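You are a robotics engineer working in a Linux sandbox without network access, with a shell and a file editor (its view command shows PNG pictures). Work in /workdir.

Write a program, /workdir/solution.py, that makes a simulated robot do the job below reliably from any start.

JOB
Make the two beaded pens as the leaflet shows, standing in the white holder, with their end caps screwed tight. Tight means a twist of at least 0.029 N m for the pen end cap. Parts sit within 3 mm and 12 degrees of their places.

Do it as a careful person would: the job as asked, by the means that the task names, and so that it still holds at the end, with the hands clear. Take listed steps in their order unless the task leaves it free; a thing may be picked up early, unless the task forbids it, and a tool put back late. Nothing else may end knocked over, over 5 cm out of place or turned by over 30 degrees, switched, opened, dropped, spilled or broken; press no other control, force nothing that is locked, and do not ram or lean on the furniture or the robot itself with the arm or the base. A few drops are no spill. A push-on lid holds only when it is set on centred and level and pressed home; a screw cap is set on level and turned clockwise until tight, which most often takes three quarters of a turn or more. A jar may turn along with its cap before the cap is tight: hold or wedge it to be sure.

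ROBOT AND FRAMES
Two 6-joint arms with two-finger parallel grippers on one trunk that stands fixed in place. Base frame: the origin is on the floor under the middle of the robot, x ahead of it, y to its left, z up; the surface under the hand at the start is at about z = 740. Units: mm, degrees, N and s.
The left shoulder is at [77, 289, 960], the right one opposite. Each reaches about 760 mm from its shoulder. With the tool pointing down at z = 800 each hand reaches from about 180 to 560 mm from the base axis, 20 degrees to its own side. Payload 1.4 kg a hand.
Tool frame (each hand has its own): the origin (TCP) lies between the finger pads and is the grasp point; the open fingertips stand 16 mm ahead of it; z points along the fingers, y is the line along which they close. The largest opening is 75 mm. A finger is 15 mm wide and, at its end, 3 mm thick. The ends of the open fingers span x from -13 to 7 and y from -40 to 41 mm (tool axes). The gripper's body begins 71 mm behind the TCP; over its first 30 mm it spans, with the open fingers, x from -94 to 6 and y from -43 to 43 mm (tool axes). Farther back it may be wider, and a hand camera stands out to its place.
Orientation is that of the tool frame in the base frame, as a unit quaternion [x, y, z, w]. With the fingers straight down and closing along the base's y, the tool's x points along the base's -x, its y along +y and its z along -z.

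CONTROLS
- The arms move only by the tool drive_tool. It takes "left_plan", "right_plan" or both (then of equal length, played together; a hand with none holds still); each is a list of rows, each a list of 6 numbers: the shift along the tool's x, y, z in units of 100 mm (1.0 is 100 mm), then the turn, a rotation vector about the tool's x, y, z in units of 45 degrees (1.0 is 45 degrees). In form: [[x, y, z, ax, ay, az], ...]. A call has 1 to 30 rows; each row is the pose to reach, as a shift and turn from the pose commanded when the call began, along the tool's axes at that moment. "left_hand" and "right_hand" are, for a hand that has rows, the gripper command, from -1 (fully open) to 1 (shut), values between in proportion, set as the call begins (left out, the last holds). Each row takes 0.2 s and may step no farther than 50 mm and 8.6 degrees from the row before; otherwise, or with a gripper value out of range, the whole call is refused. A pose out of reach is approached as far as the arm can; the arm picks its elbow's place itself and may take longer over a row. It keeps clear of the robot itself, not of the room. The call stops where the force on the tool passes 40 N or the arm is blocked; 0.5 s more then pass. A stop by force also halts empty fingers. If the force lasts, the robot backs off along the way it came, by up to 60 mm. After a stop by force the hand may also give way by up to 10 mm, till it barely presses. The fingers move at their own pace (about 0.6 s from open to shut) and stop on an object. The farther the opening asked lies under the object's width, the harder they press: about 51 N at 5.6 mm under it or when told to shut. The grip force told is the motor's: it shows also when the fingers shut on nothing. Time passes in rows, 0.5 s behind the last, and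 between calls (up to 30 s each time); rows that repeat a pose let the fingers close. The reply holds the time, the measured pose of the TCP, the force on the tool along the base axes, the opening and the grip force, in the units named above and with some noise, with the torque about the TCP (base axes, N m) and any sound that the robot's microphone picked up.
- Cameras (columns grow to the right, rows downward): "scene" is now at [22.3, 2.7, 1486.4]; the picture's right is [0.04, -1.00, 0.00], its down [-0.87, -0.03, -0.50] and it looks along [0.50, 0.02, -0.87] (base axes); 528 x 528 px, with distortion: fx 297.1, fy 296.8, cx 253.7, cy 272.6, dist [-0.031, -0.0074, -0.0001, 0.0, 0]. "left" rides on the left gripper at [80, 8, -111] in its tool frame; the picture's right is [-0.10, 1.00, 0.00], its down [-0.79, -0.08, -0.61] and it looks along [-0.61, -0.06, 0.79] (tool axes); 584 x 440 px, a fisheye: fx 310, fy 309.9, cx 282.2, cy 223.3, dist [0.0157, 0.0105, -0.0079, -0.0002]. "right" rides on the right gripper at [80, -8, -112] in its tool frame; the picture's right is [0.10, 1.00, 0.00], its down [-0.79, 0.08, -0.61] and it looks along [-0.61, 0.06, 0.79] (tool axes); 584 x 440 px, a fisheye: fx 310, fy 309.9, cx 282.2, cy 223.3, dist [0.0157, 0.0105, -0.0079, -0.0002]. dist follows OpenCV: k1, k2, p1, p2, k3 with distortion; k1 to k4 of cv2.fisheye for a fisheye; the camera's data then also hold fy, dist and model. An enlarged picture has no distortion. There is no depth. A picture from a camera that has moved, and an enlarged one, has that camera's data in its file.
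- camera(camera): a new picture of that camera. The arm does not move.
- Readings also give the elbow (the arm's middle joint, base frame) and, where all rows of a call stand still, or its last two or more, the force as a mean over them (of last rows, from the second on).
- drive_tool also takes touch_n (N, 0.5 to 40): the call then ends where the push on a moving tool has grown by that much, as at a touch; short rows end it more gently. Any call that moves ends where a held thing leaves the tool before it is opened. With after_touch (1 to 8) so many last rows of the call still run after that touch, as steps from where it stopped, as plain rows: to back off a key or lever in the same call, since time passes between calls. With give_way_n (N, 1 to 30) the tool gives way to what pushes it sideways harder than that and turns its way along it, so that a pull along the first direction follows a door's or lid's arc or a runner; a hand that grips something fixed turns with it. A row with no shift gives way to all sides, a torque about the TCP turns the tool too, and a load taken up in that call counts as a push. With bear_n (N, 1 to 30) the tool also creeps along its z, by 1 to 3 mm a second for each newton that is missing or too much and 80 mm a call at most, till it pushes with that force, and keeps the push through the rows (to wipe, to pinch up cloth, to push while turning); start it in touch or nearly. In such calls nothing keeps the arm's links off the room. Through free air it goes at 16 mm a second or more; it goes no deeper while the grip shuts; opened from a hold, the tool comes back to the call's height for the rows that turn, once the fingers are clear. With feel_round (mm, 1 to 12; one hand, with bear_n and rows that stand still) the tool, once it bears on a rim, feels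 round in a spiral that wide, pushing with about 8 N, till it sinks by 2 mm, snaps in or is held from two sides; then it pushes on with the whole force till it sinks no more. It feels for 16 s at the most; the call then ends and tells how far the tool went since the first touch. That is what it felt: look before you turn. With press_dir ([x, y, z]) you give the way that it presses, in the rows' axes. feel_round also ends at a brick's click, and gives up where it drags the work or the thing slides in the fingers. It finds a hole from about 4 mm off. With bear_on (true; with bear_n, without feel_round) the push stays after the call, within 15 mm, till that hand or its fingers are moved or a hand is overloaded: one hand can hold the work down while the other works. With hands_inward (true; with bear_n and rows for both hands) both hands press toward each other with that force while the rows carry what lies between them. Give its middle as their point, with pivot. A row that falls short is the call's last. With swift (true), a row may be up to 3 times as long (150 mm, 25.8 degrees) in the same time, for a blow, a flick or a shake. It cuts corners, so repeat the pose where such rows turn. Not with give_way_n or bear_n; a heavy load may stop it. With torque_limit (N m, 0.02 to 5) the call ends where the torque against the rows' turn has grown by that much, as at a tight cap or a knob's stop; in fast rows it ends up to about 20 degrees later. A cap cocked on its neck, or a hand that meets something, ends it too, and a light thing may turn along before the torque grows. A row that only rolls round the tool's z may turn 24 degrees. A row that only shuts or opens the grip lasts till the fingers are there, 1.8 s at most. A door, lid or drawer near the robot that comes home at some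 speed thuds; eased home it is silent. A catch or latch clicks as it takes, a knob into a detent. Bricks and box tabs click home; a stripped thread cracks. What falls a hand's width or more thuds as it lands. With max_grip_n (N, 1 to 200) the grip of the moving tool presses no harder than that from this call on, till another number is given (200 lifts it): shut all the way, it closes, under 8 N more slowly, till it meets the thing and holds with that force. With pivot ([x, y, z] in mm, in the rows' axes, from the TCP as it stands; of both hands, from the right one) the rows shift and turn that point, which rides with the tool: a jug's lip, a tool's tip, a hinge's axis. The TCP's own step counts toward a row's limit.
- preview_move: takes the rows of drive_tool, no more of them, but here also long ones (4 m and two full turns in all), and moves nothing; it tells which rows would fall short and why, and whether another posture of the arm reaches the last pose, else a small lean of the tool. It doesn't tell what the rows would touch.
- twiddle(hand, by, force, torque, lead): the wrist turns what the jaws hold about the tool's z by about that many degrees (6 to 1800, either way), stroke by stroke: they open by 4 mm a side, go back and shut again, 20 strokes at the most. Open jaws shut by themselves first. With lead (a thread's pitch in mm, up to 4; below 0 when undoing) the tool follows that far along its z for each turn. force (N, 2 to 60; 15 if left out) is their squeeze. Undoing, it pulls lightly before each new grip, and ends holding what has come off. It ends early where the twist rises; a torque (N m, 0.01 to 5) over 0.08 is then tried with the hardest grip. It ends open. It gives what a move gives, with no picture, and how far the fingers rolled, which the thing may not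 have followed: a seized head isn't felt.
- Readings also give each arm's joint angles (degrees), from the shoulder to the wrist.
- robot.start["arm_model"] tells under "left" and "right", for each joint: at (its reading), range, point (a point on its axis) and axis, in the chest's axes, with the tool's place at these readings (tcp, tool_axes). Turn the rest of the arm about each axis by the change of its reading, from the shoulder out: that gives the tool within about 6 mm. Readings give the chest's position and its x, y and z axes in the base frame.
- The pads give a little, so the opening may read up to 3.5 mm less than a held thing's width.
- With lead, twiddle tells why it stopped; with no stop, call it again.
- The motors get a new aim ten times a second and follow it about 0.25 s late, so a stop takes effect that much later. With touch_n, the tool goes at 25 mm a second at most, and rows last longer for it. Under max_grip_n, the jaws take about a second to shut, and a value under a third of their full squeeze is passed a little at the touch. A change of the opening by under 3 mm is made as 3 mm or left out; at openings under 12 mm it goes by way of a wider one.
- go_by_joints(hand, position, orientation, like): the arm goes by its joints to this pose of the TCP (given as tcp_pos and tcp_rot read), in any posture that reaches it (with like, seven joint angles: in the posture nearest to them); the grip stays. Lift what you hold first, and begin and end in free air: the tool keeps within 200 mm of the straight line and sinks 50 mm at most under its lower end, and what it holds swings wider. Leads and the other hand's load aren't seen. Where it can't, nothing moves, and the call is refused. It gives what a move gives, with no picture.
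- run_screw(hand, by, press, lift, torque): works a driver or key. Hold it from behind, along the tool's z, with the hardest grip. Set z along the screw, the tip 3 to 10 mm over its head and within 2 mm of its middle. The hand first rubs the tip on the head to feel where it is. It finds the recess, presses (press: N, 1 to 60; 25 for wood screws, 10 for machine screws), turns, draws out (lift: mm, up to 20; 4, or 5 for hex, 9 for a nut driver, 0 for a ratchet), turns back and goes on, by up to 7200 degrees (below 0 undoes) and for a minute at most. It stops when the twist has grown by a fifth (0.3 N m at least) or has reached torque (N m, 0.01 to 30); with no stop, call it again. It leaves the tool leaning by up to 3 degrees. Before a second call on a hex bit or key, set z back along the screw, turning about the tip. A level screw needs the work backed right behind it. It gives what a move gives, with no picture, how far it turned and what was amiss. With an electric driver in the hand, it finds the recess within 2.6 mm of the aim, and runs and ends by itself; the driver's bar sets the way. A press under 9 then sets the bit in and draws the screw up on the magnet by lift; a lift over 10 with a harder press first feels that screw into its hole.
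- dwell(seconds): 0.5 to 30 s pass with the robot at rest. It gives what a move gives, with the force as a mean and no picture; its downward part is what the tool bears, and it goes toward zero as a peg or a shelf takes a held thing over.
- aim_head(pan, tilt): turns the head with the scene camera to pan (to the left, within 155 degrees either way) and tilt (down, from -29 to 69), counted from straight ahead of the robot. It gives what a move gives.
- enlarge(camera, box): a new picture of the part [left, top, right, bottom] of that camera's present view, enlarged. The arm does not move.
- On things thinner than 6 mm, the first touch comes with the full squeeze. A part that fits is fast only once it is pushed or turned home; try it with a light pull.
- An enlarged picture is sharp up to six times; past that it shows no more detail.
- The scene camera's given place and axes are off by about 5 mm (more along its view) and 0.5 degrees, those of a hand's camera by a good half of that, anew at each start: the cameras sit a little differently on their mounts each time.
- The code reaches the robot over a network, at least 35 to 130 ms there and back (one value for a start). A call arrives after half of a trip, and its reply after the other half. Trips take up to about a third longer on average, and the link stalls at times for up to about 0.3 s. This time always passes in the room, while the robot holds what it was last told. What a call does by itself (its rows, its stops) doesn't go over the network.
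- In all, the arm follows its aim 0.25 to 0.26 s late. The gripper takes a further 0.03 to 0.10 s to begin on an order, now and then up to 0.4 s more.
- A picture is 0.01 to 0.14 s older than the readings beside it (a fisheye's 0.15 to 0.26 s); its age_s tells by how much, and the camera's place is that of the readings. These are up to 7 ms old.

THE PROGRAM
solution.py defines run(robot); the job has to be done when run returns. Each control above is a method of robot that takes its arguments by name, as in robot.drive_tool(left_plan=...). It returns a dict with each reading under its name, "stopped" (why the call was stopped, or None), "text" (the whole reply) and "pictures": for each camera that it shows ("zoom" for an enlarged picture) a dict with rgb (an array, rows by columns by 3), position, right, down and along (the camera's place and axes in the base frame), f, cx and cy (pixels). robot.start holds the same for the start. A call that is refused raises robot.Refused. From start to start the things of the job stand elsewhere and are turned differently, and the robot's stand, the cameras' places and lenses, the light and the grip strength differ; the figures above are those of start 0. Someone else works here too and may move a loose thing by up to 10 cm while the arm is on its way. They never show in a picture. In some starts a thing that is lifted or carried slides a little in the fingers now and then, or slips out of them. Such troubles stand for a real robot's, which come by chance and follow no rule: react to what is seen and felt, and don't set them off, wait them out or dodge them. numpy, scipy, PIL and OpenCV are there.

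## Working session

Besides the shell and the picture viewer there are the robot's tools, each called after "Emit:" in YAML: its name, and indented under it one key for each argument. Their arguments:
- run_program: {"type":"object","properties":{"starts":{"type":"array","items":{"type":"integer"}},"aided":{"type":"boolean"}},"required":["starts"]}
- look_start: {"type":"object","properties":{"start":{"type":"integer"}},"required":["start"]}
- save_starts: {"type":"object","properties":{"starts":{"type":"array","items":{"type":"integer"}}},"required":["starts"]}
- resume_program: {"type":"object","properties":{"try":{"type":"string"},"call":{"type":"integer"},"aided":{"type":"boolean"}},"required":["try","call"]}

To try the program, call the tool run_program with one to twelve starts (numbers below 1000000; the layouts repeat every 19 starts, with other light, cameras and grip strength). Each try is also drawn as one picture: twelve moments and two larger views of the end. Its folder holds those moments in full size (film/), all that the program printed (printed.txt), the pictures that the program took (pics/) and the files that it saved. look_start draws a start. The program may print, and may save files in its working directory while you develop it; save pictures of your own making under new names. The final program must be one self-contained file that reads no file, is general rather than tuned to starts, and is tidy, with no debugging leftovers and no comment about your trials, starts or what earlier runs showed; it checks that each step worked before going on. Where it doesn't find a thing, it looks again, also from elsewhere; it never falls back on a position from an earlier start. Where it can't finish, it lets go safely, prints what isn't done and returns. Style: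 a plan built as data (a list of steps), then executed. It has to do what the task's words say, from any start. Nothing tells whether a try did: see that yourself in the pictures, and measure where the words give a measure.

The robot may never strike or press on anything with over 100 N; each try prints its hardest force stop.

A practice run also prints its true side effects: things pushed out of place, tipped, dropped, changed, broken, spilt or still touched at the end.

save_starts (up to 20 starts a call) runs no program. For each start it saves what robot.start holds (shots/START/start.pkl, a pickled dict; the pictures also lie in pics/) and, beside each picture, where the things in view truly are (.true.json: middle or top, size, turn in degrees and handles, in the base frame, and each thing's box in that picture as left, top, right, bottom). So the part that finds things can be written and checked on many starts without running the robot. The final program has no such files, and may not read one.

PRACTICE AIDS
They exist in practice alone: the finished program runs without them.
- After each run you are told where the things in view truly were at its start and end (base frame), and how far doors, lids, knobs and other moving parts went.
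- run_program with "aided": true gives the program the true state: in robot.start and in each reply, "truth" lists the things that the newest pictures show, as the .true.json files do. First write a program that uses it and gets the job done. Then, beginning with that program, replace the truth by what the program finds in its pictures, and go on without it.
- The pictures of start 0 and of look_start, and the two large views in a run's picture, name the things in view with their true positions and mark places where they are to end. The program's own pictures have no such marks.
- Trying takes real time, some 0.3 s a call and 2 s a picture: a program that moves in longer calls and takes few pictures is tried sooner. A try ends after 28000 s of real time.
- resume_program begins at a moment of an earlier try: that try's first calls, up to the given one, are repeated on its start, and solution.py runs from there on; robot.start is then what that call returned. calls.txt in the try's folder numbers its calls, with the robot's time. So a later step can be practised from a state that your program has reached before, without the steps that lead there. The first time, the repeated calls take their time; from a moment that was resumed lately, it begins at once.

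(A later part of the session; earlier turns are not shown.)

```bash
cd /workdir; ls; ls src dev runs; wc -l src/*; cat src/p1_geometry.py src/p2_models.py
```

```text
dev
pics
runs
shots
solution.py
src
start0
dev:
cal1.pkl
cal1.py
cal2.py
e1.py
e2.py
e3.py
hues.py
ik2.py
kin.py
lib0.py
mont.py
off.py
t1.py
vis0.py

runs:
002_start1
003_start2
004_start2
005_start18
005_start2
005_start21
006_start2

src:
p1_geometry.py
p2_models.py
p3_vision.py
p4_belief.py
  117 src/p1_geometry.py
   67 src/p2_models.py
  189 src/p3_vision.py
  173 src/p4_belief.py
  546 total
import itertools
from dataclasses import dataclass

import cv2
import numpy as np
from scipy.ndimage import gaussian_filter1d
from scipy.spatial import ConvexHull
from scipy.spatial.transform import Rotation

# ---------------------------------------------------------------- geometry (mm, degrees)

UP = np.array([0.0, 0.0, 1.0])


def turn(x=0.0, y=0.0, z=0.0):
    """The rotation matrix of a rotation vector."""
    return cv2.Rodrigues(np.radians(np.array([x, y, z], float)))[0]


def frame(pos=(0, 0, 0), rot=None):
    pose = np.eye(4)
    pose[:3, 3] = pos
    if rot is not None:
        pose[:3, :3] = rot
    return pose


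def inverse(pose):
    return frame(-pose[:3, 3] @ pose[:3, :3], pose[:3, :3].T)


def twist(six):
    """A pose from a shift and a rotation vector."""
    return frame(six[:3], turn(*six[3:]))


def untwist(pose):
    return np.r_[pose[:3, 3], Rotation.from_matrix(pose[:3, :3]).as_rotvec(degrees=True)]


def carry(pose, points):
    return np.asarray(points, float) @ pose[:3, :3].T + pose[:3, 3]


def unit(v):
    return v / (np.linalg.norm(v, axis=-1, keepdims=True) + 1e-12)


def heading(v):
    return np.degrees(np.arctan2(v[1], v[0]))


def wrap(angle, period=360):
    return (angle + period / 2) % period - period / 2


def aligning(a, b):
    """The smallest rotation that takes direction a to direction b."""
    axis = np.cross(unit(a), unit(b))
    return turn(*unit(axis) * np.degrees(np.arctan2(np.linalg.norm(axis), unit(a) @ unit(b))))


def stance(yaw, tilt):
    """A tool orientation: fingers down, then leaning by tilt toward the heading yaw."""
    return turn(z=yaw) @ turn(y=-tilt) @ np.diag([-1.0, 1.0, -1.0])


class Solid:
    """A convex body, with the paint by which it shows in a picture."""

    def __init__(self, points, paint=None):
        points = np.asarray(points, float)
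        hull = ConvexHull(points)
        self.points = points[hull.vertices]
        self.planes = np.unique(hull.equations.round(5), axis=0)
        self.middle = (points.min(0) + points.max(0)) / 2
        self.radius = np.linalg.norm(points - self.middle, axis=1).max()
        self.paint = paint

    def rim(self, eye, step):
        """Points on the outline as seen from the eye, and the outward directions there."""
        ahead = -self.planes[np.argmax(self.planes @ np.r_[eye, 1]), :3]
        side = unit(np.cross(ahead, [0.31, 0.57, 0.76]))
        rays = self.points - eye
        flat = rays @ np.c_[side, np.cross(ahead, side)] / (rays @ ahead)[:, None]
        ring = self.points[cv2.convexHull(np.float32(flat * 1000), returnPoints=False)[:, 0]]
        edges = np.roll(ring, -1, axis=0) - ring
        normals = unit(np.cross(ring - eye, edges))
        normals *= np.sign(((ring - self.points.mean(0)) * normals).sum(1))[:, None]
        ends = np.cumsum(np.linalg.norm(edges, axis=1))
        along = np.arange(step / 2, ends[-1], step)
        k = np.searchsorted(ends, along)
        return ring[k] + edges[k] - unit(edges[k]) * (ends[k] - along)[:, None], normals[k]

    def covers(self, eye, points, margin=0.0, behind=False):
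        """Which points it hides from the eye; with behind, also those in front of it."""
        hit = np.zeros(len(points), bool)
        rays = points - eye
        near = np.linalg.norm(np.cross(unit(rays), self.middle - eye), axis=1) < self.radius + margin
        gap = self.planes @ np.r_[eye, 1] - margin
        rate = rays[near] @ self.planes[:, :3].T
        cut = -gap / np.where(rate == 0, 1e-12, rate)
        enter = np.where(rate < 0, cut, 0).max(1)
        leave = np.where(rate >= 0, cut, 9.0 if behind else 1.0).min(1)
        hit[near] = enter < np.minimum(leave, 9.0 if behind else 1.0)
        return hit


def block(xs, ys, zs, paint=None):
    return Solid(list(itertools.product(xs, ys, zs)), paint)


def lathe(profile, paint=None, sides=24, spin=0.0, at=(0, 0)):
    """A body of revolution about z from (radius, height) pairs."""
    angles = np.radians(spin + np.arange(sides) * 360 / sides)
    return Solid([(at[0] + r * np.cos(a), at[1] + r * np.sin(a), z)
                  for r, z in profile for a in angles], paint)


# ---------------------------------------------------------------- what the things look like

TABLE = 740.0
PINS = [(x, y) for y in (-30, 30) for x in (-55, 0, 55)]
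SEAT = 22.0         # a part's foot over the table, on its pin
HOLDER_TOP = 40.0
HOLES = (35.0, -35.0)
HOLE_FLOOR = 5.0
BARREL_TOP = 80.0   # along a pen, from its tip
ROD_TOP = 152.0


def round_bead(paint):
    return [lathe([(np.sqrt(7.5 ** 2 - z * z), 7 + z) for z in 7 * np.sin(np.linspace(-1.4, 1.4, 13))], paint)]


def faceted_bead(paint, sides):
    return [lathe([(4.4, 0), (8, 4.2), (8, 9.8), (4.4, 14)], paint, sides)]


def five_armed_bead(paint, arm):
    """A flat bead on a tube; arm holds the corners of the one that points up."""
    arms = [Solid(np.array(arm) @ turn(y=72 * k).T + [0, 0, 12], paint) for k in range(5)]
    return arms + [lathe([(3.3, 0), (3.3, 24)], "metal")]


STAR_ARM = [(x, y, z) for x, z in ((0, -1), (3, 4.1), (0, 12), (-3, 4.1)) for y in (-4, 4)]
PETAL = [(r * np.cos(a), y, 6.6 + r * np.sin(a)) for a in np.arange(12) * np.pi / 6
         for r, y in ((4.9, 0), (3.4, -3), (3.4, 3))] + [(0, -4, 0), (0, 4, 0), (0, 0, -1)]
CAP = [lathe([(5.6, 0), (6, 0.5), (6, 8), (5.2, 10.8), (3.2, 12.8), (0.5, 13.5)], "metal")]

PARTS = {
    "white round": round_bead("metal"), "pink round": round_bead("pink"),
    "purple round": round_bead("purple"), "green round": round_bead("green"),
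    "beige faceted": faceted_bead("metal", 6), "orange faceted": faceted_bead("orange", 8),
    "blue star": five_armed_bead("blue", STAR_ARM), "yellow flower": five_armed_bead("yellow", PETAL),
    "left cap": CAP, "right cap": CAP,
    "spare heart": [block((-11, 11), (-4, 4), (0, 24))], "spare cube": [block((-6, 6), (-6, 6), (0, 12))],
}
BOARDS = {  # what stands on each pin
    "left board": ["green round", "left cap", "yellow flower", "spare cube", "white round", "orange faceted"],
    "right board": ["blue star", "spare heart", "beige faceted", "pink round", "right cap", "purple round"],
}
BOARD = [block((-80, 80), (-55, 55), (0, 15), "wood")] + [lathe([(4, 15), (4, SEAT)], at=p, sides=8) for p in PINS]
REST = [block((-75, 75), (-40, 40), (0, 6), "wood")] + [block((x - 3, x + 3), (-36, 36), (6, 20)) for x in (-53, 1)]
PENS_AT_REST = {name: frame((-72.5, y, 24), turn(y=90)) for name, y in (("pink pen", -22), ("teal pen", 22))}
HOLDER = ([block((-75, 75), (-35, 35), (HOLDER_TOP - 0.05, HOLDER_TOP), "white")]
          + [lathe([(9.5, HOLDER_TOP + 0.1), (9.5, HOLDER_TOP + 0.15)], "dark", at=(x, 0)) for x in HOLES])


def pen(paint):
    return [lathe([(0.7, 0), (2.6, 3), (4.6, 7.5), (5.6, 11)], "metal"), lathe([(6, 11), (6, 76)], paint),
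            lathe([(6.1, 76), (6.1, BARREL_TOP)], "metal"),
            lathe([(1.2, BARREL_TOP), (1.2, ROD_TOP - 1.5), (0.3, ROD_TOP)], "metal", sides=12)]


def fingers(opening, paint=None):
    """Both fingers and the gripper's body, in the tool's axes."""
    sections = [(16, -4, 5, 2.0), (-14, -26, 7.5, 6.7), (-71, -78, 8, 40)]  # z, x from, x to, thickness
    solids = [block((-94, 8), (-43, 43), (-101, -71))]
    for side in (-1, 1):
        rings = [[(x, side * (opening / 2 + y), z) for x in (x0, x1) for y in (0, thick)]
                 for z, x0, x1, thick in sections]
        solids += [Solid(rings[0] + rings[1], paint), Solid(rings[1] + rings[2])]
    return solids
```

```bash
cd /workdir; cat src/p3_vision.py src/p4_belief.py
```

```text
# ---------------------------------------------------------------- pictures

HUES = {  # paint: hue, its spread, least saturation
    "wood": (37, 16, 0.12), "pink": (333, 22, 0.18), "teal": (175, 17, 0.35),
    "purple": (277, 24, 0.3), "blue": (216, 18, 0.33), "green": (135, 28, 0.3),
    "yellow": (52, 10, 0.52), "orange": (14, 12, 0.55), "red": (0, 13, 0.55),
}


def sample(image, px):
    """The image's values at pixel places of shape (rows, columns, 2)."""
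    return cv2.remap(image, np.float32(px), None, cv2.INTER_LINEAR, borderMode=cv2.BORDER_REPLICATE)


class View:
    """A picture with its lens. Points are given in the camera's axes."""

    def __init__(self, camera, picture):
        self.camera = camera
        self.rgb = np.float32(picture["rgb"]) / 255
        self.size = np.array(self.rgb.shape[1::-1])
        axes = np.c_[picture["right"], picture["down"], picture["along"]]
        self.read_pose = frame(picture["position"], Rotation.from_matrix(axes).as_matrix())
        self.focal = np.array([picture["f"], picture.get("fy", picture["f"])])
        self.centre = np.array([picture["cx"], picture["cy"]])
        self.lens, self.dist = picture.get("model"), picture.get("dist")
        self.hsv = cv2.cvtColor(cv2.GaussianBlur(self.rgb, (0, 0), 0.7), cv2.COLOR_RGB2HSV)
        self.maps = {}

    def pixels(self, points):
        r = np.hypot(points[..., 0], points[..., 1]) + 1e-9
        angle, k = np.arctan2(r, points[..., 2]), self.dist
        if self.lens == "fisheye":
            q = np.minimum(angle, 1.3) ** 2
            bent = angle * (1 + q * (k[0] + q * (k[1] + q * (k[2] + q * k[3]))))
        else:
            bent = np.tan(np.minimum(angle, 1.5))
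            if self.lens:
                q = np.minimum(bent, 1.6) ** 2
                bent = bent * (1 + q * (k[0] + q * k[1]))
        return self.centre + self.focal * points[..., :2] * (bent / r)[..., None]

    def shows(self, px, border=4):
        return ((px > border) & (px < self.size - 1 - border)).all(-1)

    def likeness(self, paint):
        """How much each pixel looks like the paint, 0 to 1; all colours for a plain outline."""
        if paint not in self.maps:
            hue, sat, val = np.moveaxis(self.hsv, 2, 0)
            if paint in HUES:
                middle, spread, least = HUES[paint]
                like = (np.clip(2 - 1.5 * np.abs(wrap(hue - middle)) / spread, 0, 1)
                        * np.clip((sat - least) / 0.14 + 0.3, 0, 1) * np.clip(val / 0.08 - 0.7, 0, 1))
            elif paint == "white":
                like = np.clip(2.2 * self.rgb.min(2) - 0.4, 0, 2)
            elif paint == "dark":
                like = np.clip(1.3 - 2.6 * self.rgb.min(2), -1, 2)
            elif paint == "black":
                like = np.clip(1.5 - 4 * val, 0, 1)
            else:
                like = self.rgb
            self.maps[paint] = np.float32(like)
        return self.maps[paint]

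    def contrast(self, paint, px, normals, width):
        """How much outlines at these places look like the paint's edge, up to 1."""
        key = (paint, width)
        if key not in self.maps:
            self.maps[key] = cv2.GaussianBlur(self.likeness(paint), (0, 0), width * 0.6)
        step = sample(self.maps[key], px - width * normals) - sample(self.maps[key], px + width * normals)
        if step.ndim == 3:
            return 0.7 * np.tanh(np.abs(step).sum(2) / 0.35) * self.shows(px, 0)
        return np.tanh(1.5 * step) * self.shows(px, 0)

    def edges(self, paint, px, normals, reach):
        """For each outline point, how far out the picture's edge lies, and how clear it is."""
        offsets = np.arange(-reach - 2, reach + 2.1, 0.5)
        across = px[:, None] + offsets[None, :, None] * normals[:, None]
        sideways = (normals[:, ::-1] * [1, -1])[:, None]

        def slope(image):
            strip = np.mean([sample(image, across + s * sideways) for s in (-1.5, 0, 1.5)], axis=0)
            return 2 * gaussian_filter1d(strip, 1.8, axis=1, order=1, mode="nearest")

        steep = np.linalg.norm(slope(self.rgb), axis=2)
        merit = np.sqrt(steep)
        if self.likeness(paint).ndim == 2:
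            merit = merit * (0.3 + np.clip(-8 * slope(self.likeness(paint)), -0.25, 0.7))
        peak = (steep >= np.roll(steep, 1, 1)) & (steep >= np.roll(steep, -1, 1)) & (np.abs(offsets) <= reach)
        merit = merit * peak * np.exp(-0.5 * (offsets / reach) ** 2)
        row, k = np.arange(len(px)), np.clip(merit.argmax(1), 1, len(offsets) - 2)
        before, top, after = steep[row, k - 1], steep[row, k], steep[row, k + 1]
        shift = np.clip(0.5 * (before - after) / np.minimum(before - 2 * top + after, -1e-9), -1, 1)
        return offsets[k] + 0.5 * shift, np.clip((merit[row, k] - 0.04) / 0.1, 0, 1)


class Outline:
    """The part of a model's outline that a view should show."""

    def __init__(self, view, pose, solids, screens):
        """pose: the model in the camera's axes; screens: (pose, solid) of what may hide it."""
        self.view = view
        eye = inverse(pose)[:3, 3]
        points, outward, paints = [np.zeros((0, 3))], [np.zeros((0, 3))], []
        for solid in (s for s in solids if s.paint):
            mm_per_px = np.linalg.norm(solid.middle - eye) / view.focal[0]
            rim, out = solid.rim(eye, max(2 * mm_per_px, solid.radius ** 0.7 / 5))
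            keep = view.shows(view.pixels(carry(pose, rim)))
            for other in solids:
                if other is not solid:
                    keep &= ~other.covers(eye, rim, -0.1, behind=other.paint == solid.paint)
            points.append(rim[keep])
            outward.append(out[keep])
            paints += [solid.paint] * keep.sum()
        points, outward = np.vstack(points), np.vstack(outward)
        keep = np.ones(len(points), bool)
        for place, solid in screens:
            back = inverse(place)
            keep &= ~solid.covers(back[:3, 3], carry(back @ pose, points), 0.6)
        self.points, self.outward = points[keep], outward[keep]
        paints = np.array(paints)[keep]
        self.groups = [(paint, paints == paint) for paint in np.unique(paints)]

    def trace(self, pose):
        """Its pixels, their outward normals and how they move with the model's pose."""
        def pixels(points):
            return self.view.pixels(carry(pose, points))

        px = pixels(self.points)
        along = np.cross(self.outward, self.points - inverse(pose)[:3, 3])
        normals = unit(pixels(self.points + 0.05 * unit(along)) - px)[:, ::-1] * [1, -1]
        normals *= np.sign(((pixels(self.points + 0.05 * self.outward) - px) * normals).sum(1))[:, None]
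        moves = [(pixels(carry(twist(0.02 * e), self.points)) - px) / 0.02 for e in np.eye(6)]
        return px, normals, np.stack(moves, axis=2)


def search(outline, pose, root, rng):
    """The deviation from the expected pose, within root's spread, that suits the picture best."""
    view, best, spread = outline.view, np.zeros((1, 6)), 1.4
    for count in (2400, 1200, 900, 600, 600, 600, 600):
        px, normals, moves = outline.trace(pose @ twist(root @ best[0]))
        moves = moves @ root
        scatter = spread * np.sqrt((np.einsum("nij,ni->nj", moves, normals) ** 2).sum(1).mean())
        width = next((w for w in (12, 8, 5, 3, 2) if w < scatter / 3.5), 1.4)
        guesses = best[rng.integers(len(best), size=count)] + spread * rng.standard_normal((count, 6))
        guesses[:len(best)] = best
        score = np.zeros(count)
        for paint, members in outline.groups:
            every = np.flatnonzero(members)[::1 + len(px) // 110]
            places = px[every] + ((guesses - best[0]) @ moves[every].reshape(-1, 6).T).reshape(count, -1, 2)
            score += view.contrast(paint, places, normals[every], width).mean(1) * members.mean()
        best = guesses[np.argsort(0.004 * (guesses ** 2).sum(1) - score)[:24]]
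        if scatter < 1.5:
            break
        spread *= 0.45
    return root @ best[0]


def register(view, pose, cov, solids, screens, rng):
    """Fit a model to a view, from an expected pose in the camera's axes and its covariance.

    Returns the deviation, the information that the view adds, and the share of the outline found.
    """
    cov = cov + 1e-6 * np.eye(6)
    delta = np.zeros(6)
    for reach in (None, 4.0, 2.5, 2.0):
        outline = Outline(view, pose @ twist(delta), solids, screens)
        if len(outline.points) < 10:
            return delta, np.zeros((6, 6)), 0.0
        if reach is None:
            delta = search(outline, pose, np.linalg.cholesky(cov), rng)
            continue
        px, normals, moves = outline.trace(pose @ twist(delta))
        moves = np.einsum("nij,ni->nj", moves, normals)
        gaps, clear = np.zeros(len(px)), np.zeros(len(px))
        px_per_mm = view.focal[0] / np.linalg.norm(carry(pose, outline.points), axis=1).mean()
        slack = 0.5 + 0.1 * px_per_mm
        for paint, members in outline.groups:
            gaps[members], clear[members] = view.edges(paint, px[members], normals[members], reach * max(1, slack))
        step = np.zeros(6)
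        for _ in range(6):
            misfit = (gaps - moves @ step) / slack
            weight = clear / (1 + misfit ** 2) / slack ** 2 * min(1, 5 / np.sqrt(len(px)))
            info = moves.T @ (weight[:, None] * moves)
            step = np.linalg.solve(np.eye(6) + cov @ info, cov @ (moves.T @ (weight * gaps)) - delta)
        delta = untwist(twist(delta) @ twist(step))
    return delta, info, np.mean((np.abs(misfit) < 1.5) * np.minimum(1, 2 * clear))


# ---------------------------------------------------------------- where everything is

SHOULDERS = {"left": np.array([60.0, 300.0]), "right": np.array([60.0, -300.0])}
OTHER = {"left": "right", "right": "left"}
PLAY = np.array([1.2, 1.2, 1.2, 0.6, 0.6, 0.6])  # of a tool's pose, beyond its joints' zero errors
ON_TABLE = (6, 6, 0.02, 0.02, 0.02, 2)
ON_PIN = (0.25, 0.25, 0.1, 0.5, 0.5, 2)


def joint_angles(hand, pose):
    """The six joint angles for a tool pose, or None where it is out of reach."""
    side = 1 if hand == "left" else -1
    wrist = carry(pose, (-44, 0, -166.3))
    reach = wrist[:2] - SHOULDERS[hand]
    m = turn(z=-heading(reach)) @ pose[:3, :3] @ stance(0, 0).T
    pitch, lean, roll = np.arctan2(m[0, 2], m[2, 2]), np.arcsin(-m[1, 2]), np.arctan2(m[1, 0], m[1, 1])
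    out, up = np.hypot(*reach) + 74 * np.sin(pitch) - 20, wrist[2] + 74 * np.cos(pitch) - 960
    upper, fore = 264.0, np.hypot(245, 60)
    cosine = (out ** 2 + up ** 2 - upper ** 2 - fore ** 2) / (2 * upper * fore)
    if abs(cosine) > 1:
        return None
    bend = np.arccos(cosine)
    shoulder = np.arctan2(out, up) - np.arctan2(fore * np.sin(bend), upper + fore * cosine)
    elbow = bend + np.arctan2(60, 245)
    angles = np.degrees([shoulder, elbow, np.pi + pitch - shoulder - elbow, np.pi / 2 + side * lean, side * roll])
    return np.r_[-side * heading(reach), angles]


@dataclass
class Thing:
    parent: str | None
    seat: np.ndarray  # its pose in its parent's axes, before correction
    solids: list


class World:
    """A Kalman filter over the poses of things and cameras and over the arms' errors."""

    def __init__(self, start):
        self.state, self.cov, self.slots = np.zeros(0), np.zeros((0, 0)), {}
        self.things, self.read_pose, self.axes, self.opening = {}, {}, {}, {}
        self.arm_model = start["arm_model"]
        self.chest = np.array(start["chest position"])
        self.rng = np.random.default_rng(0)
        for hand in SHOULDERS:
            self.reset(hand + " joints", (1.2, 1.0, 1.0, 2.0, 2.2, 5.0), (0, -0.8, 1.0, 0, 0, 0))
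            self.reset(hand, PLAY)
        self.take_readings(start)
        for camera in ("scene", "left", "right"):
            pose = View(camera, start["pictures"][camera]).read_pose
            if camera == "scene":
                self.put("scene camera", None, pose, (4, 4, 7, 0.45, 0.45, 0.45), [])
            else:
                mount = inverse(self.read_pose[camera]) @ pose
                self.put(camera + " camera", camera, mount, (2.5, 2.5, 4, 0.3, 0.3, 0.3), [])

    def reset(self, key, sigma, mean=0.0):
        if key not in self.slots:
            self.slots[key] = len(self.state) + np.arange(6)
            self.state, self.cov = np.r_[self.state, np.zeros(6)], np.pad(self.cov, (0, 6))
        self.loosen(key, sigma, keep=0)
        self.state[self.slots[key]] = mean

    def loosen(self, key, sigma, keep=1.0):
        """Admit that this pose may have changed by about sigma."""
        slot = self.slots[key]
        self.state[slot] *= keep
        self.cov[slot] *= keep
        self.cov[:, slot] *= keep
        self.cov[slot, slot] += np.square(sigma)

    def put(self, name, parent, seat, sigma, solids=None):
        self.things[name] = Thing(parent, seat, self.things[name].solids if solids is None else solids)
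        self.reset(name, sigma)

    def hand_over(self, name, parent, sigma):
        """The thing stays where it is and from now on goes with that parent."""
        self.put(name, parent, inverse(self.pose(parent)) @ self.pose(name), sigma)

    def take_readings(self, reply):
        for hand in SHOULDERS:
            rot = Rotation.from_quat(reply[hand + "_tcp_rot"]).as_matrix()
            self.take_pose(hand, frame(reply[hand + "_tcp_pos"], rot))
            self.opening[hand] = reply[hand + "_gripper_width"]
            model, link, self.axes[hand] = self.arm_model[hand], np.eye(4), []
            for k in (0, 1, 3, 4, 5, 6):
                point, axis = self.chest + model["point"][k], unit(np.array(model["axis"][k]))
                self.axes[hand].append((carry(link, point), link[:3, :3] @ axis))
                rot = turn(*axis * (reply[hand + "_joint angles"][k] - model["at"][k]))
                link = link @ frame(point - rot @ point, rot)

    def take_pose(self, hand, pose):
        if hand in self.read_pose:
            step = untwist(inverse(self.read_pose[hand]) @ pose)
            keep = np.exp(-np.linalg.norm(step[:3]) / 80 - np.linalg.norm(step[3:]) / 30)
            self.loosen(hand, PLAY * np.sqrt(1 - keep ** 2), keep)
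        self.read_pose[hand] = pose

    def pose(self, name, state=None):
        state = self.state if state is None else state
        if name in SHOULDERS:
            pose = self.read_pose[name]
            for (point, axis), error in list(zip(self.axes[name], state[self.slots[name + " joints"]]))[::-1]:
                rot = turn(*axis * error)
                pose = frame(point - rot @ point, rot) @ pose
        else:
            thing = self.things[name]
            pose = self.pose(thing.parent, state) @ thing.seat if thing.parent else thing.seat
        return pose @ twist(state[self.slots[name]])

    def point(self, name, local=(0, 0, 0)):
        return carry(self.pose(name), local)

    def lineage(self, name):
        if name in SHOULDERS:
            return [name, name + " joints"]
        return [name] + self.lineage(self.things[name].parent) if name else []

    def relation(self, camera, name, state):
        """A thing's pose in a camera's axes, and how that changes with the state."""
        def relative(values):
            return inverse(self.pose(camera, values)) @ self.pose(name, values)

        pose, gain = relative(state), np.zeros((6, len(state)))
        back = inverse(pose)
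        for key in set(self.lineage(camera)) ^ set(self.lineage(name)):
            for k in self.slots[key]:
                nudged = state.copy()
                nudged[k] += 0.01
                change = back @ relative(nudged)
                gain[:, k] = np.r_[change[:3, 3], np.degrees([change[2, 1], change[0, 2], change[1, 0]])] / 0.01
        return pose, gain

    def screens(self, camera, but):
        """All that may hide something from a camera, in its axes."""
        back = inverse(self.pose(camera))
        bodies = {name: thing.solids for name, thing in self.things.items() if thing.solids}
        bodies.update({hand: fingers(self.opening[hand]) for hand in SHOULDERS})
        places = {name: back @ self.pose(name) for name in bodies if name != but}
        return [(place, solid) for name, place in places.items() for solid in bodies[name]]

    def fit(self, view, name, least=0.45, solids=None):
        """Find a thing in a view near where it is expected and learn from it. Tells if it is there."""
        camera = view.camera + " camera"
        pose, gain = self.relation(camera, name, self.state)
        cov = gain @ self.cov @ gain.T
        delta, info, found = register(view, pose, cov, solids or self.things[name].solids,
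                                      self.screens(camera, name), self.rng)
        if found < least:
            return False
        seen, state = pose @ twist(delta), self.state
        for _ in range(2):
            state = self.state + self.cov @ gain.T @ np.linalg.solve(cov + 1e-6 * np.eye(6), delta)
            pose, gain = self.relation(camera, name, state)
            cov = gain @ self.cov @ gain.T
            delta = untwist(inverse(pose) @ seen) + gain @ (state - self.state)
        spread = self.cov @ gain.T
        self.state = self.state + spread @ np.linalg.solve(cov + 1e-6 * np.eye(6), delta)
        self.cov = self.cov - spread @ info @ np.linalg.solve(np.eye(6) + cov @ info, spread.T)
        self.cov = (self.cov + self.cov.T) / 2
        return True

    def furnish(self, name, pose):
        """Enter a board, the rest or the holder at a pose, with all that it bears at the start."""
        solids = BOARD if name in BOARDS else REST if name == "rest" else HOLDER
        self.put(name, None, pose, ON_TABLE, solids)
        for part, pin in zip(BOARDS.get(name, []), PINS):
            self.put(part, name, frame((*pin, SEAT)), ON_PIN, PARTS[part])
        if name == "rest":
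            for part, seat in PENS_AT_REST.items():
                self.put(part, name, seat, (0.2, 0.5, 1.5, 0.4, 0.2, 0.01), pen(part.split()[0]))
```

```bash
cd /workdir; cat dev/lib0.py dev/off.py dev/t1.py dev/e3.py dev/mont.py
```

```text
import numpy as np, cv2, pickle, time
from scipy.spatial.transform import Rotation as Rot
np.set_printoptions(precision=2, suppress=True, linewidth=200)
DOWN = np.diag([-1., 1., -1.])
def rv(v): return Rot.from_rotvec(v, degrees=True).as_matrix()
def logr(R): return Rot.from_matrix(R).as_rotvec(degrees=True)
def down(yaw=0., tilt=0.):
    "yaw: azimuth of the tool's -x; tilt>0: camera low, fingers lean toward that azimuth"
    return rv([0,0,yaw]) @ rv([0,-tilt,0]) @ DOWN
class Rig:
    def __init__(s, robot):
        s.r = robot; s.last = robot.start; s.log=[]
        s.cmd = {h: s.pose(h) for h in ('left','right')}
    def pose(s,h):
        return np.array(s.last[h+'_tcp_pos'],float), Rot.from_quat(s.last[h+'_tcp_rot']).as_matrix()
    def note(s,r,tag=''):
        if 'left_tcp_pos' in r: s.last=r
        s.log.append(dict(tag=tag,cmd={h:(p.copy(),R.copy()) for h,(p,R) in s.cmd.items()},**{k:v for k,v in r.items() if k!='pictures'},pics={c:{a:b for a,b in p.items() if a!='rgb'} for c,p in r.get('pictures',{}).items()}))
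        return r
    def rows(s,h,poses):
        p0,R0=s.cmd[h]
        return [[*map(float,R0.T@(p-p0)/100),*map(float,logr(R0.T@R)/45)] for p,R in poses]
    def play(s,h,poses,grip=None,tag='',**kw):
        a={h+'_plan':s.rows(h,poses)}
        if grip is not None: a[h+'_hand']=grip
        r=s.r.drive_tool(**a,**kw)
        s.cmd[h]=(np.array(poses[-1][0],float),poses[-1][1])
        if r['stopped']: print('STOPPED',r['stopped'])
        return s.note(r,tag)
    def line(s,h,p,R=None,step=30,astep=7,hold=1):
        p0,R0=s.cmd[h]; p=np.array(p,float); R=R0 if R is None else R
        w=logr(R0.T@R); n=int(max(1,np.ceil(np.linalg.norm(p-p0)/step),np.ceil(np.linalg.norm(w)/astep)))
        return [(p0+(p-p0)*k/n,R0@rv(w*k/n)) for k in range(1,n+1)]+[(p,R)]*hold
    def move(s,h,p,R=None,step=30,astep=7,hold=1,grip=None,tag='',**kw):
        P=s.line(h,p,R,step,astep,hold)
        for i in range(0,len(P),30): r=s.play(h,P[i:i+30],grip,tag,**kw)
        return r
    def grip(s,h,w,**kw):
        return s.play(h,[s.cmd[h]]*4,grip=float(np.clip(1-2*w/75,-1,1)),**kw)
    def show(s,h,tag=''):
        p,R=s.pose(h); c,C=s.cmd[h]; L=s.last
        print(tag,h,'t',L['time_s'],'p',p,'err',p-c,'aerr',logr(R@C.T),'F',L[h+'_wrist_force'],'w',L[h+'_gripper_width'],L[h+'_grip_force'],'q',L[h+'_joint angles'])
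    def cam(s,c): return s.note(s.r.camera(camera=c),'cam')['pictures'][c]
    def zoom(s,c,u,v,half):
        return s.note(s.r.enlarge(camera=c,box=[int(u-half),int(v-half),int(u+half),int(v+half)]),'zoom')['pictures']['zoom']
    def save(s): pickle.dump(s.log,open('log.pkl','wb'))
SH={'left':np.array([60.,300.]),'right':np.array([60.,-300.])}
def azim(h,p): return np.degrees(np.arctan2(p[1]-SH[h][1],p[0]-SH[h][0]))
def project(pic,P):
    P=np.atleast_2d(P)-pic['position']; x,y,z=P@pic['right'],P@pic['down'],P@pic['along']
    m=pic.get('model'); r=np.hypot(x,y)+1e-9
    if m=='fisheye':
        t=np.arctan2(r,z); k=pic['dist']; s=t*(1+k[0]*t**2+k[1]*t**4+k[2]*t**6+k[3]*t**8)/r
    elif m=='radial':
        k=pic['dist']; q=(r/z)**2; s=(1+k[0]*q+k[1]*q*q)/z
    else: s=1/z
    return np.c_[pic['cx']+pic['f']*s*x,pic['cy']+pic.get('fy',pic['f'])*s*y]
def things(robot,name): return sorted([x for x in robot.start['truth'] if x['name']==name],key=lambda x:x['centre'][1])
import sys,json,glob,pickle,time
import numpy as np, cv2
np.set_printoptions(precision=2, suppress=True, linewidth=200)
for f in sorted(glob.glob('/workdir/src/p[1-5]*.py')): exec(compile(open(f).read(),f,'exec'),globals())
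def loadpic(f):
    p=json.load(open(f[:-4]+'.json')); p['rgb']=cv2.imread(f)[:,:,::-1]; return p
def truth(st):
    T=json.load(open(f'/workdir/shots/{st%19}/pics/000_scene.true.json'))['things']; out={}
    caps=sorted([x for x in T if x['name']=='pen end cap'],key=lambda x:x['centre'][1])
    for n,c,y in (('right board',caps[0],30),('left board',caps[1],-30)):
        R=turn(z=c['yaw']); out[n]=frame((*(c['centre']-R@[0,y,0])[:2],740),R)
    P=[x for x in T if x['name']=='beadable pen']; R=turn(z=P[0]['yaw'])
    out['rest']=frame((*(np.mean([p['centre'] for p in P],0)-R@[3.5,0,0])[:2],740),R)
    H=[x for x in T if x['name']=='pen holder'][0]; out['holder']=frame((*H['centre'][:2],740),turn(z=H['yaw']))
    return out
def overlay(W,v,names,scale=1,solids=None):
    im=cv2.resize((v.rgb*255).astype(np.uint8),None,fx=scale,fy=scale,interpolation=cv2.INTER_CUBIC); cam=v.camera+' camera'
    for n in names:
        pose=inverse(W.pose(cam))@W.pose(n); o=Outline(v,pose,solids or (W.things[n].solids if n in W.things else fingers(W.opening[n],'black')),W.screens(cam,n))
        for q in v.pixels(carry(pose,o.points)): cv2.circle(im,tuple(int(round(a*16)) for a in (q+.5)*scale-.5),16,(255,0,0) if 'pink' not in n and 'orange' not in n else (0,255,0),-1,cv2.LINE_AA,4)
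    return im
def sheet(ims,cols,out='/tmp/m0.png',w=None):
    if w: ims=[cv2.resize(i,(w,i.shape[0]*w//i.shape[1]),interpolation=cv2.INTER_AREA) for i in ims]
    H=max(i.shape[0] for i in ims);Wd=max(i.shape[1] for i in ims); M=np.zeros((H*((len(ims)+cols-1)//cols),Wd*cols,3),np.uint8)
    for k,i in enumerate(ims): M[k//cols*H:k//cols*H+i.shape[0],k%cols*Wd:k%cols*Wd+i.shape[1]]=i
    cv2.imwrite(out,M[:,:,::-1])
_reg=register
def register(*a):
    r=_reg(*a); LAST[:]=r; return r
LAST=[]
def replay(run,st):
    "yield (W,view) over a lib0 log"
    S=pickle.load(open(f'/workdir/shots/{st%19}/start.pkl','rb')); L=pickle.load(open(run+'/log.pkl','rb'))
    S['pictures']={c:loadpic(f'{run}/pics/000_{c}.png') for c in S['pictures']}
    W=World(S)
    for n,p in truth(st).items(): W.furnish(n,p); W.reset(n,(.5,.5,.02,.02,.02,.3))
    F=iter(sorted(glob.glob(run+'/pics/*.png'))[3:]); cam=None
    for l in L:
        if 'left_tcp_pos' in l: W.take_readings(l)
        for c in l['pics']:
            cam=c if c!='zoom' else cam; f=next(F); v=View(cam,loadpic(f)); v.file=f.split('/')[-1]
            if cam!='scene': W.take_pose(cam,v.read_pose@inverse(W.things[cam+' camera'].seat))
            yield W,v
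from off import *
for st in (2,18,21):
  ims=[]
  for W,v in replay(f'../runs/005_start{st}',st):
    if v.camera=='scene': continue
    t=time.time(); out=[]
    for n in [v.camera+' board']+[p for p in BOARDS[v.camera+' board'] if 'spare' not in p]+['holder','rest','pink pen','teal pen']:
        W.fit(v,n); out.append(LAST[2])
    if st==21: print(v.file,np.array(out),W.state[W.slots[v.camera]],'%.2f'%(time.time()-t))
    ims.append(overlay(W,v,[n for n in W.things if 'camera' not in n]+[v.camera]))
  for h in SHOULDERS: print(st,h,W.state[W.slots[h+' joints']],W.state[W.slots[h+' camera']])
  sheet([ims[i] for i in (0,3,7,10,13,17)],3,f'/tmp/d{st}.png')
def run(robot):
    g=Rig(robot); t0=time.time()
    caps=things(robot,'pen end cap'); pens=things(robot,'beadable pen'); H=things(robot,'pen holder')[0]
    home=dict(g.cmd)
    def zoomat(h,P,half=49):
        p=g.cam(h); 
        for q in P:
            u=project(p,np.array(q,float))[0]; u=np.clip(u,half,[584-half,440-half]); g.zoom(h,*u,half)
    h='left'
    cap=caps[1]; B=rv([0,0,cap['yaw']]); o=np.array(cap['centre'])+B@[0,30,0]
    g.move(h,o+B@[0,-20,45],down(cap['yaw']+90,38),hold=2)
    zoomat(h,[o+B@[55,-30,5],o+B@[0,-30,0],o+B@[-55,-30,0],o+B@[55,30,0]])
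    c=np.mean([p['centre'] for p in pens],0)
    g.move(h,c+[50,0,70],down(pens[0]['yaw']+90,0),hold=2)
    B=rv([0,0,pens[0]['yaw']]); pc=np.array(pens[0]['centre'])
    zoomat(h,[pc+B@[-55,0,0],pc+B@[0,0,0],pc+B@[60,0,0]])
    g.zoom(h,282,150,150)
    g.move(h,np.array(H['centre'])+[40,20,90],down(-20,0),hold=2)
    B=rv([0,0,H['yaw']]); 
    zoomat(h,[np.array(H['centre'])+B@[35,0,20]])
    g.move(h,*home[h])
    h='right'
    cap=caps[0]; B=rv([0,0,cap['yaw']]); o=np.array(cap['centre'])-B@[0,30,0]
    g.move(h,o+B@[-10,-20,50],down(cap['yaw']+90,38),hold=2)
    zoomat(h,[o+B@[55,-30,0],o+B@[-55,-30,5]])
    g.move(h,[420,-100,960],down(20,40),grip=1.)
    g.move(h,[420,-60,960],down(20,90)@rv([0,0,90]),hold=2)
    g.show(h); p=g.cam('scene'); u=project(p,g.cmd[h][0]-g.cmd[h][1][:,2]*90)[0]; g.zoom('scene',*u,90); u=project(p,g.cmd[h][0])[0]; g.zoom('scene',*u,44)
    g.move(h,[420,-60,960],down(20,90),hold=2)
    g.show(h); p=g.cam('scene'); u=project(p,g.cmd[h][0]-g.cmd[h][1][:,2]*90)[0]; g.zoom('scene',*u,90)
    g.move(h,[400,-60,830],down(0,25),hold=2,grip=.6)
    g.move('left',[400,90,860],down(-90,45),hold=2)
    zoomat('left',[g.cmd[h][0]]); g.zoom('left',282,200,130)
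    print(time.time()-t0)
    g.save()
import sys,glob
from PIL import Image, ImageDraw
def mont(fs,cols=3,out='/tmp/m0.png',w=None):
    ims=[Image.open(f).convert('RGB') for f in fs]
    if w: ims=[i.resize((w,int(i.height*w/i.width)),Image.LANCZOS) for i in ims]
    W=max(i.width for i in ims);H=max(i.height for i in ims)
    M=Image.new('RGB',(W*min(cols,len(ims)),H*((len(ims)+cols-1)//cols)))
    for k,(f,i) in enumerate(zip(fs,ims)):
        d=ImageDraw.Draw(i); d.rectangle([0,0,90,12],fill='black'); d.text((1,0),f.split('/')[-1][:-4],fill='yellow')
        M.paste(i,((k%cols)*W,(k//cols)*H))
    M.save(out)
if __name__=='__main__':
    run=glob.glob('/workdir/runs/%03d_*'%int(sys.argv[1]))[0]
    fs=[]
    for a in sys.argv[2].split(','):
        lo,hi=(a.split('-')+[a])[:2]
        for n in range(int(lo),int(hi)+1): fs+=sorted(glob.glob(run+'/pics/%03d_*.png'%n))
    mont(fs,int(sys.argv[3]) if len(sys.argv)>3 else 3,w=int(sys.argv[4]) if len(sys.argv)>4 else None)
```

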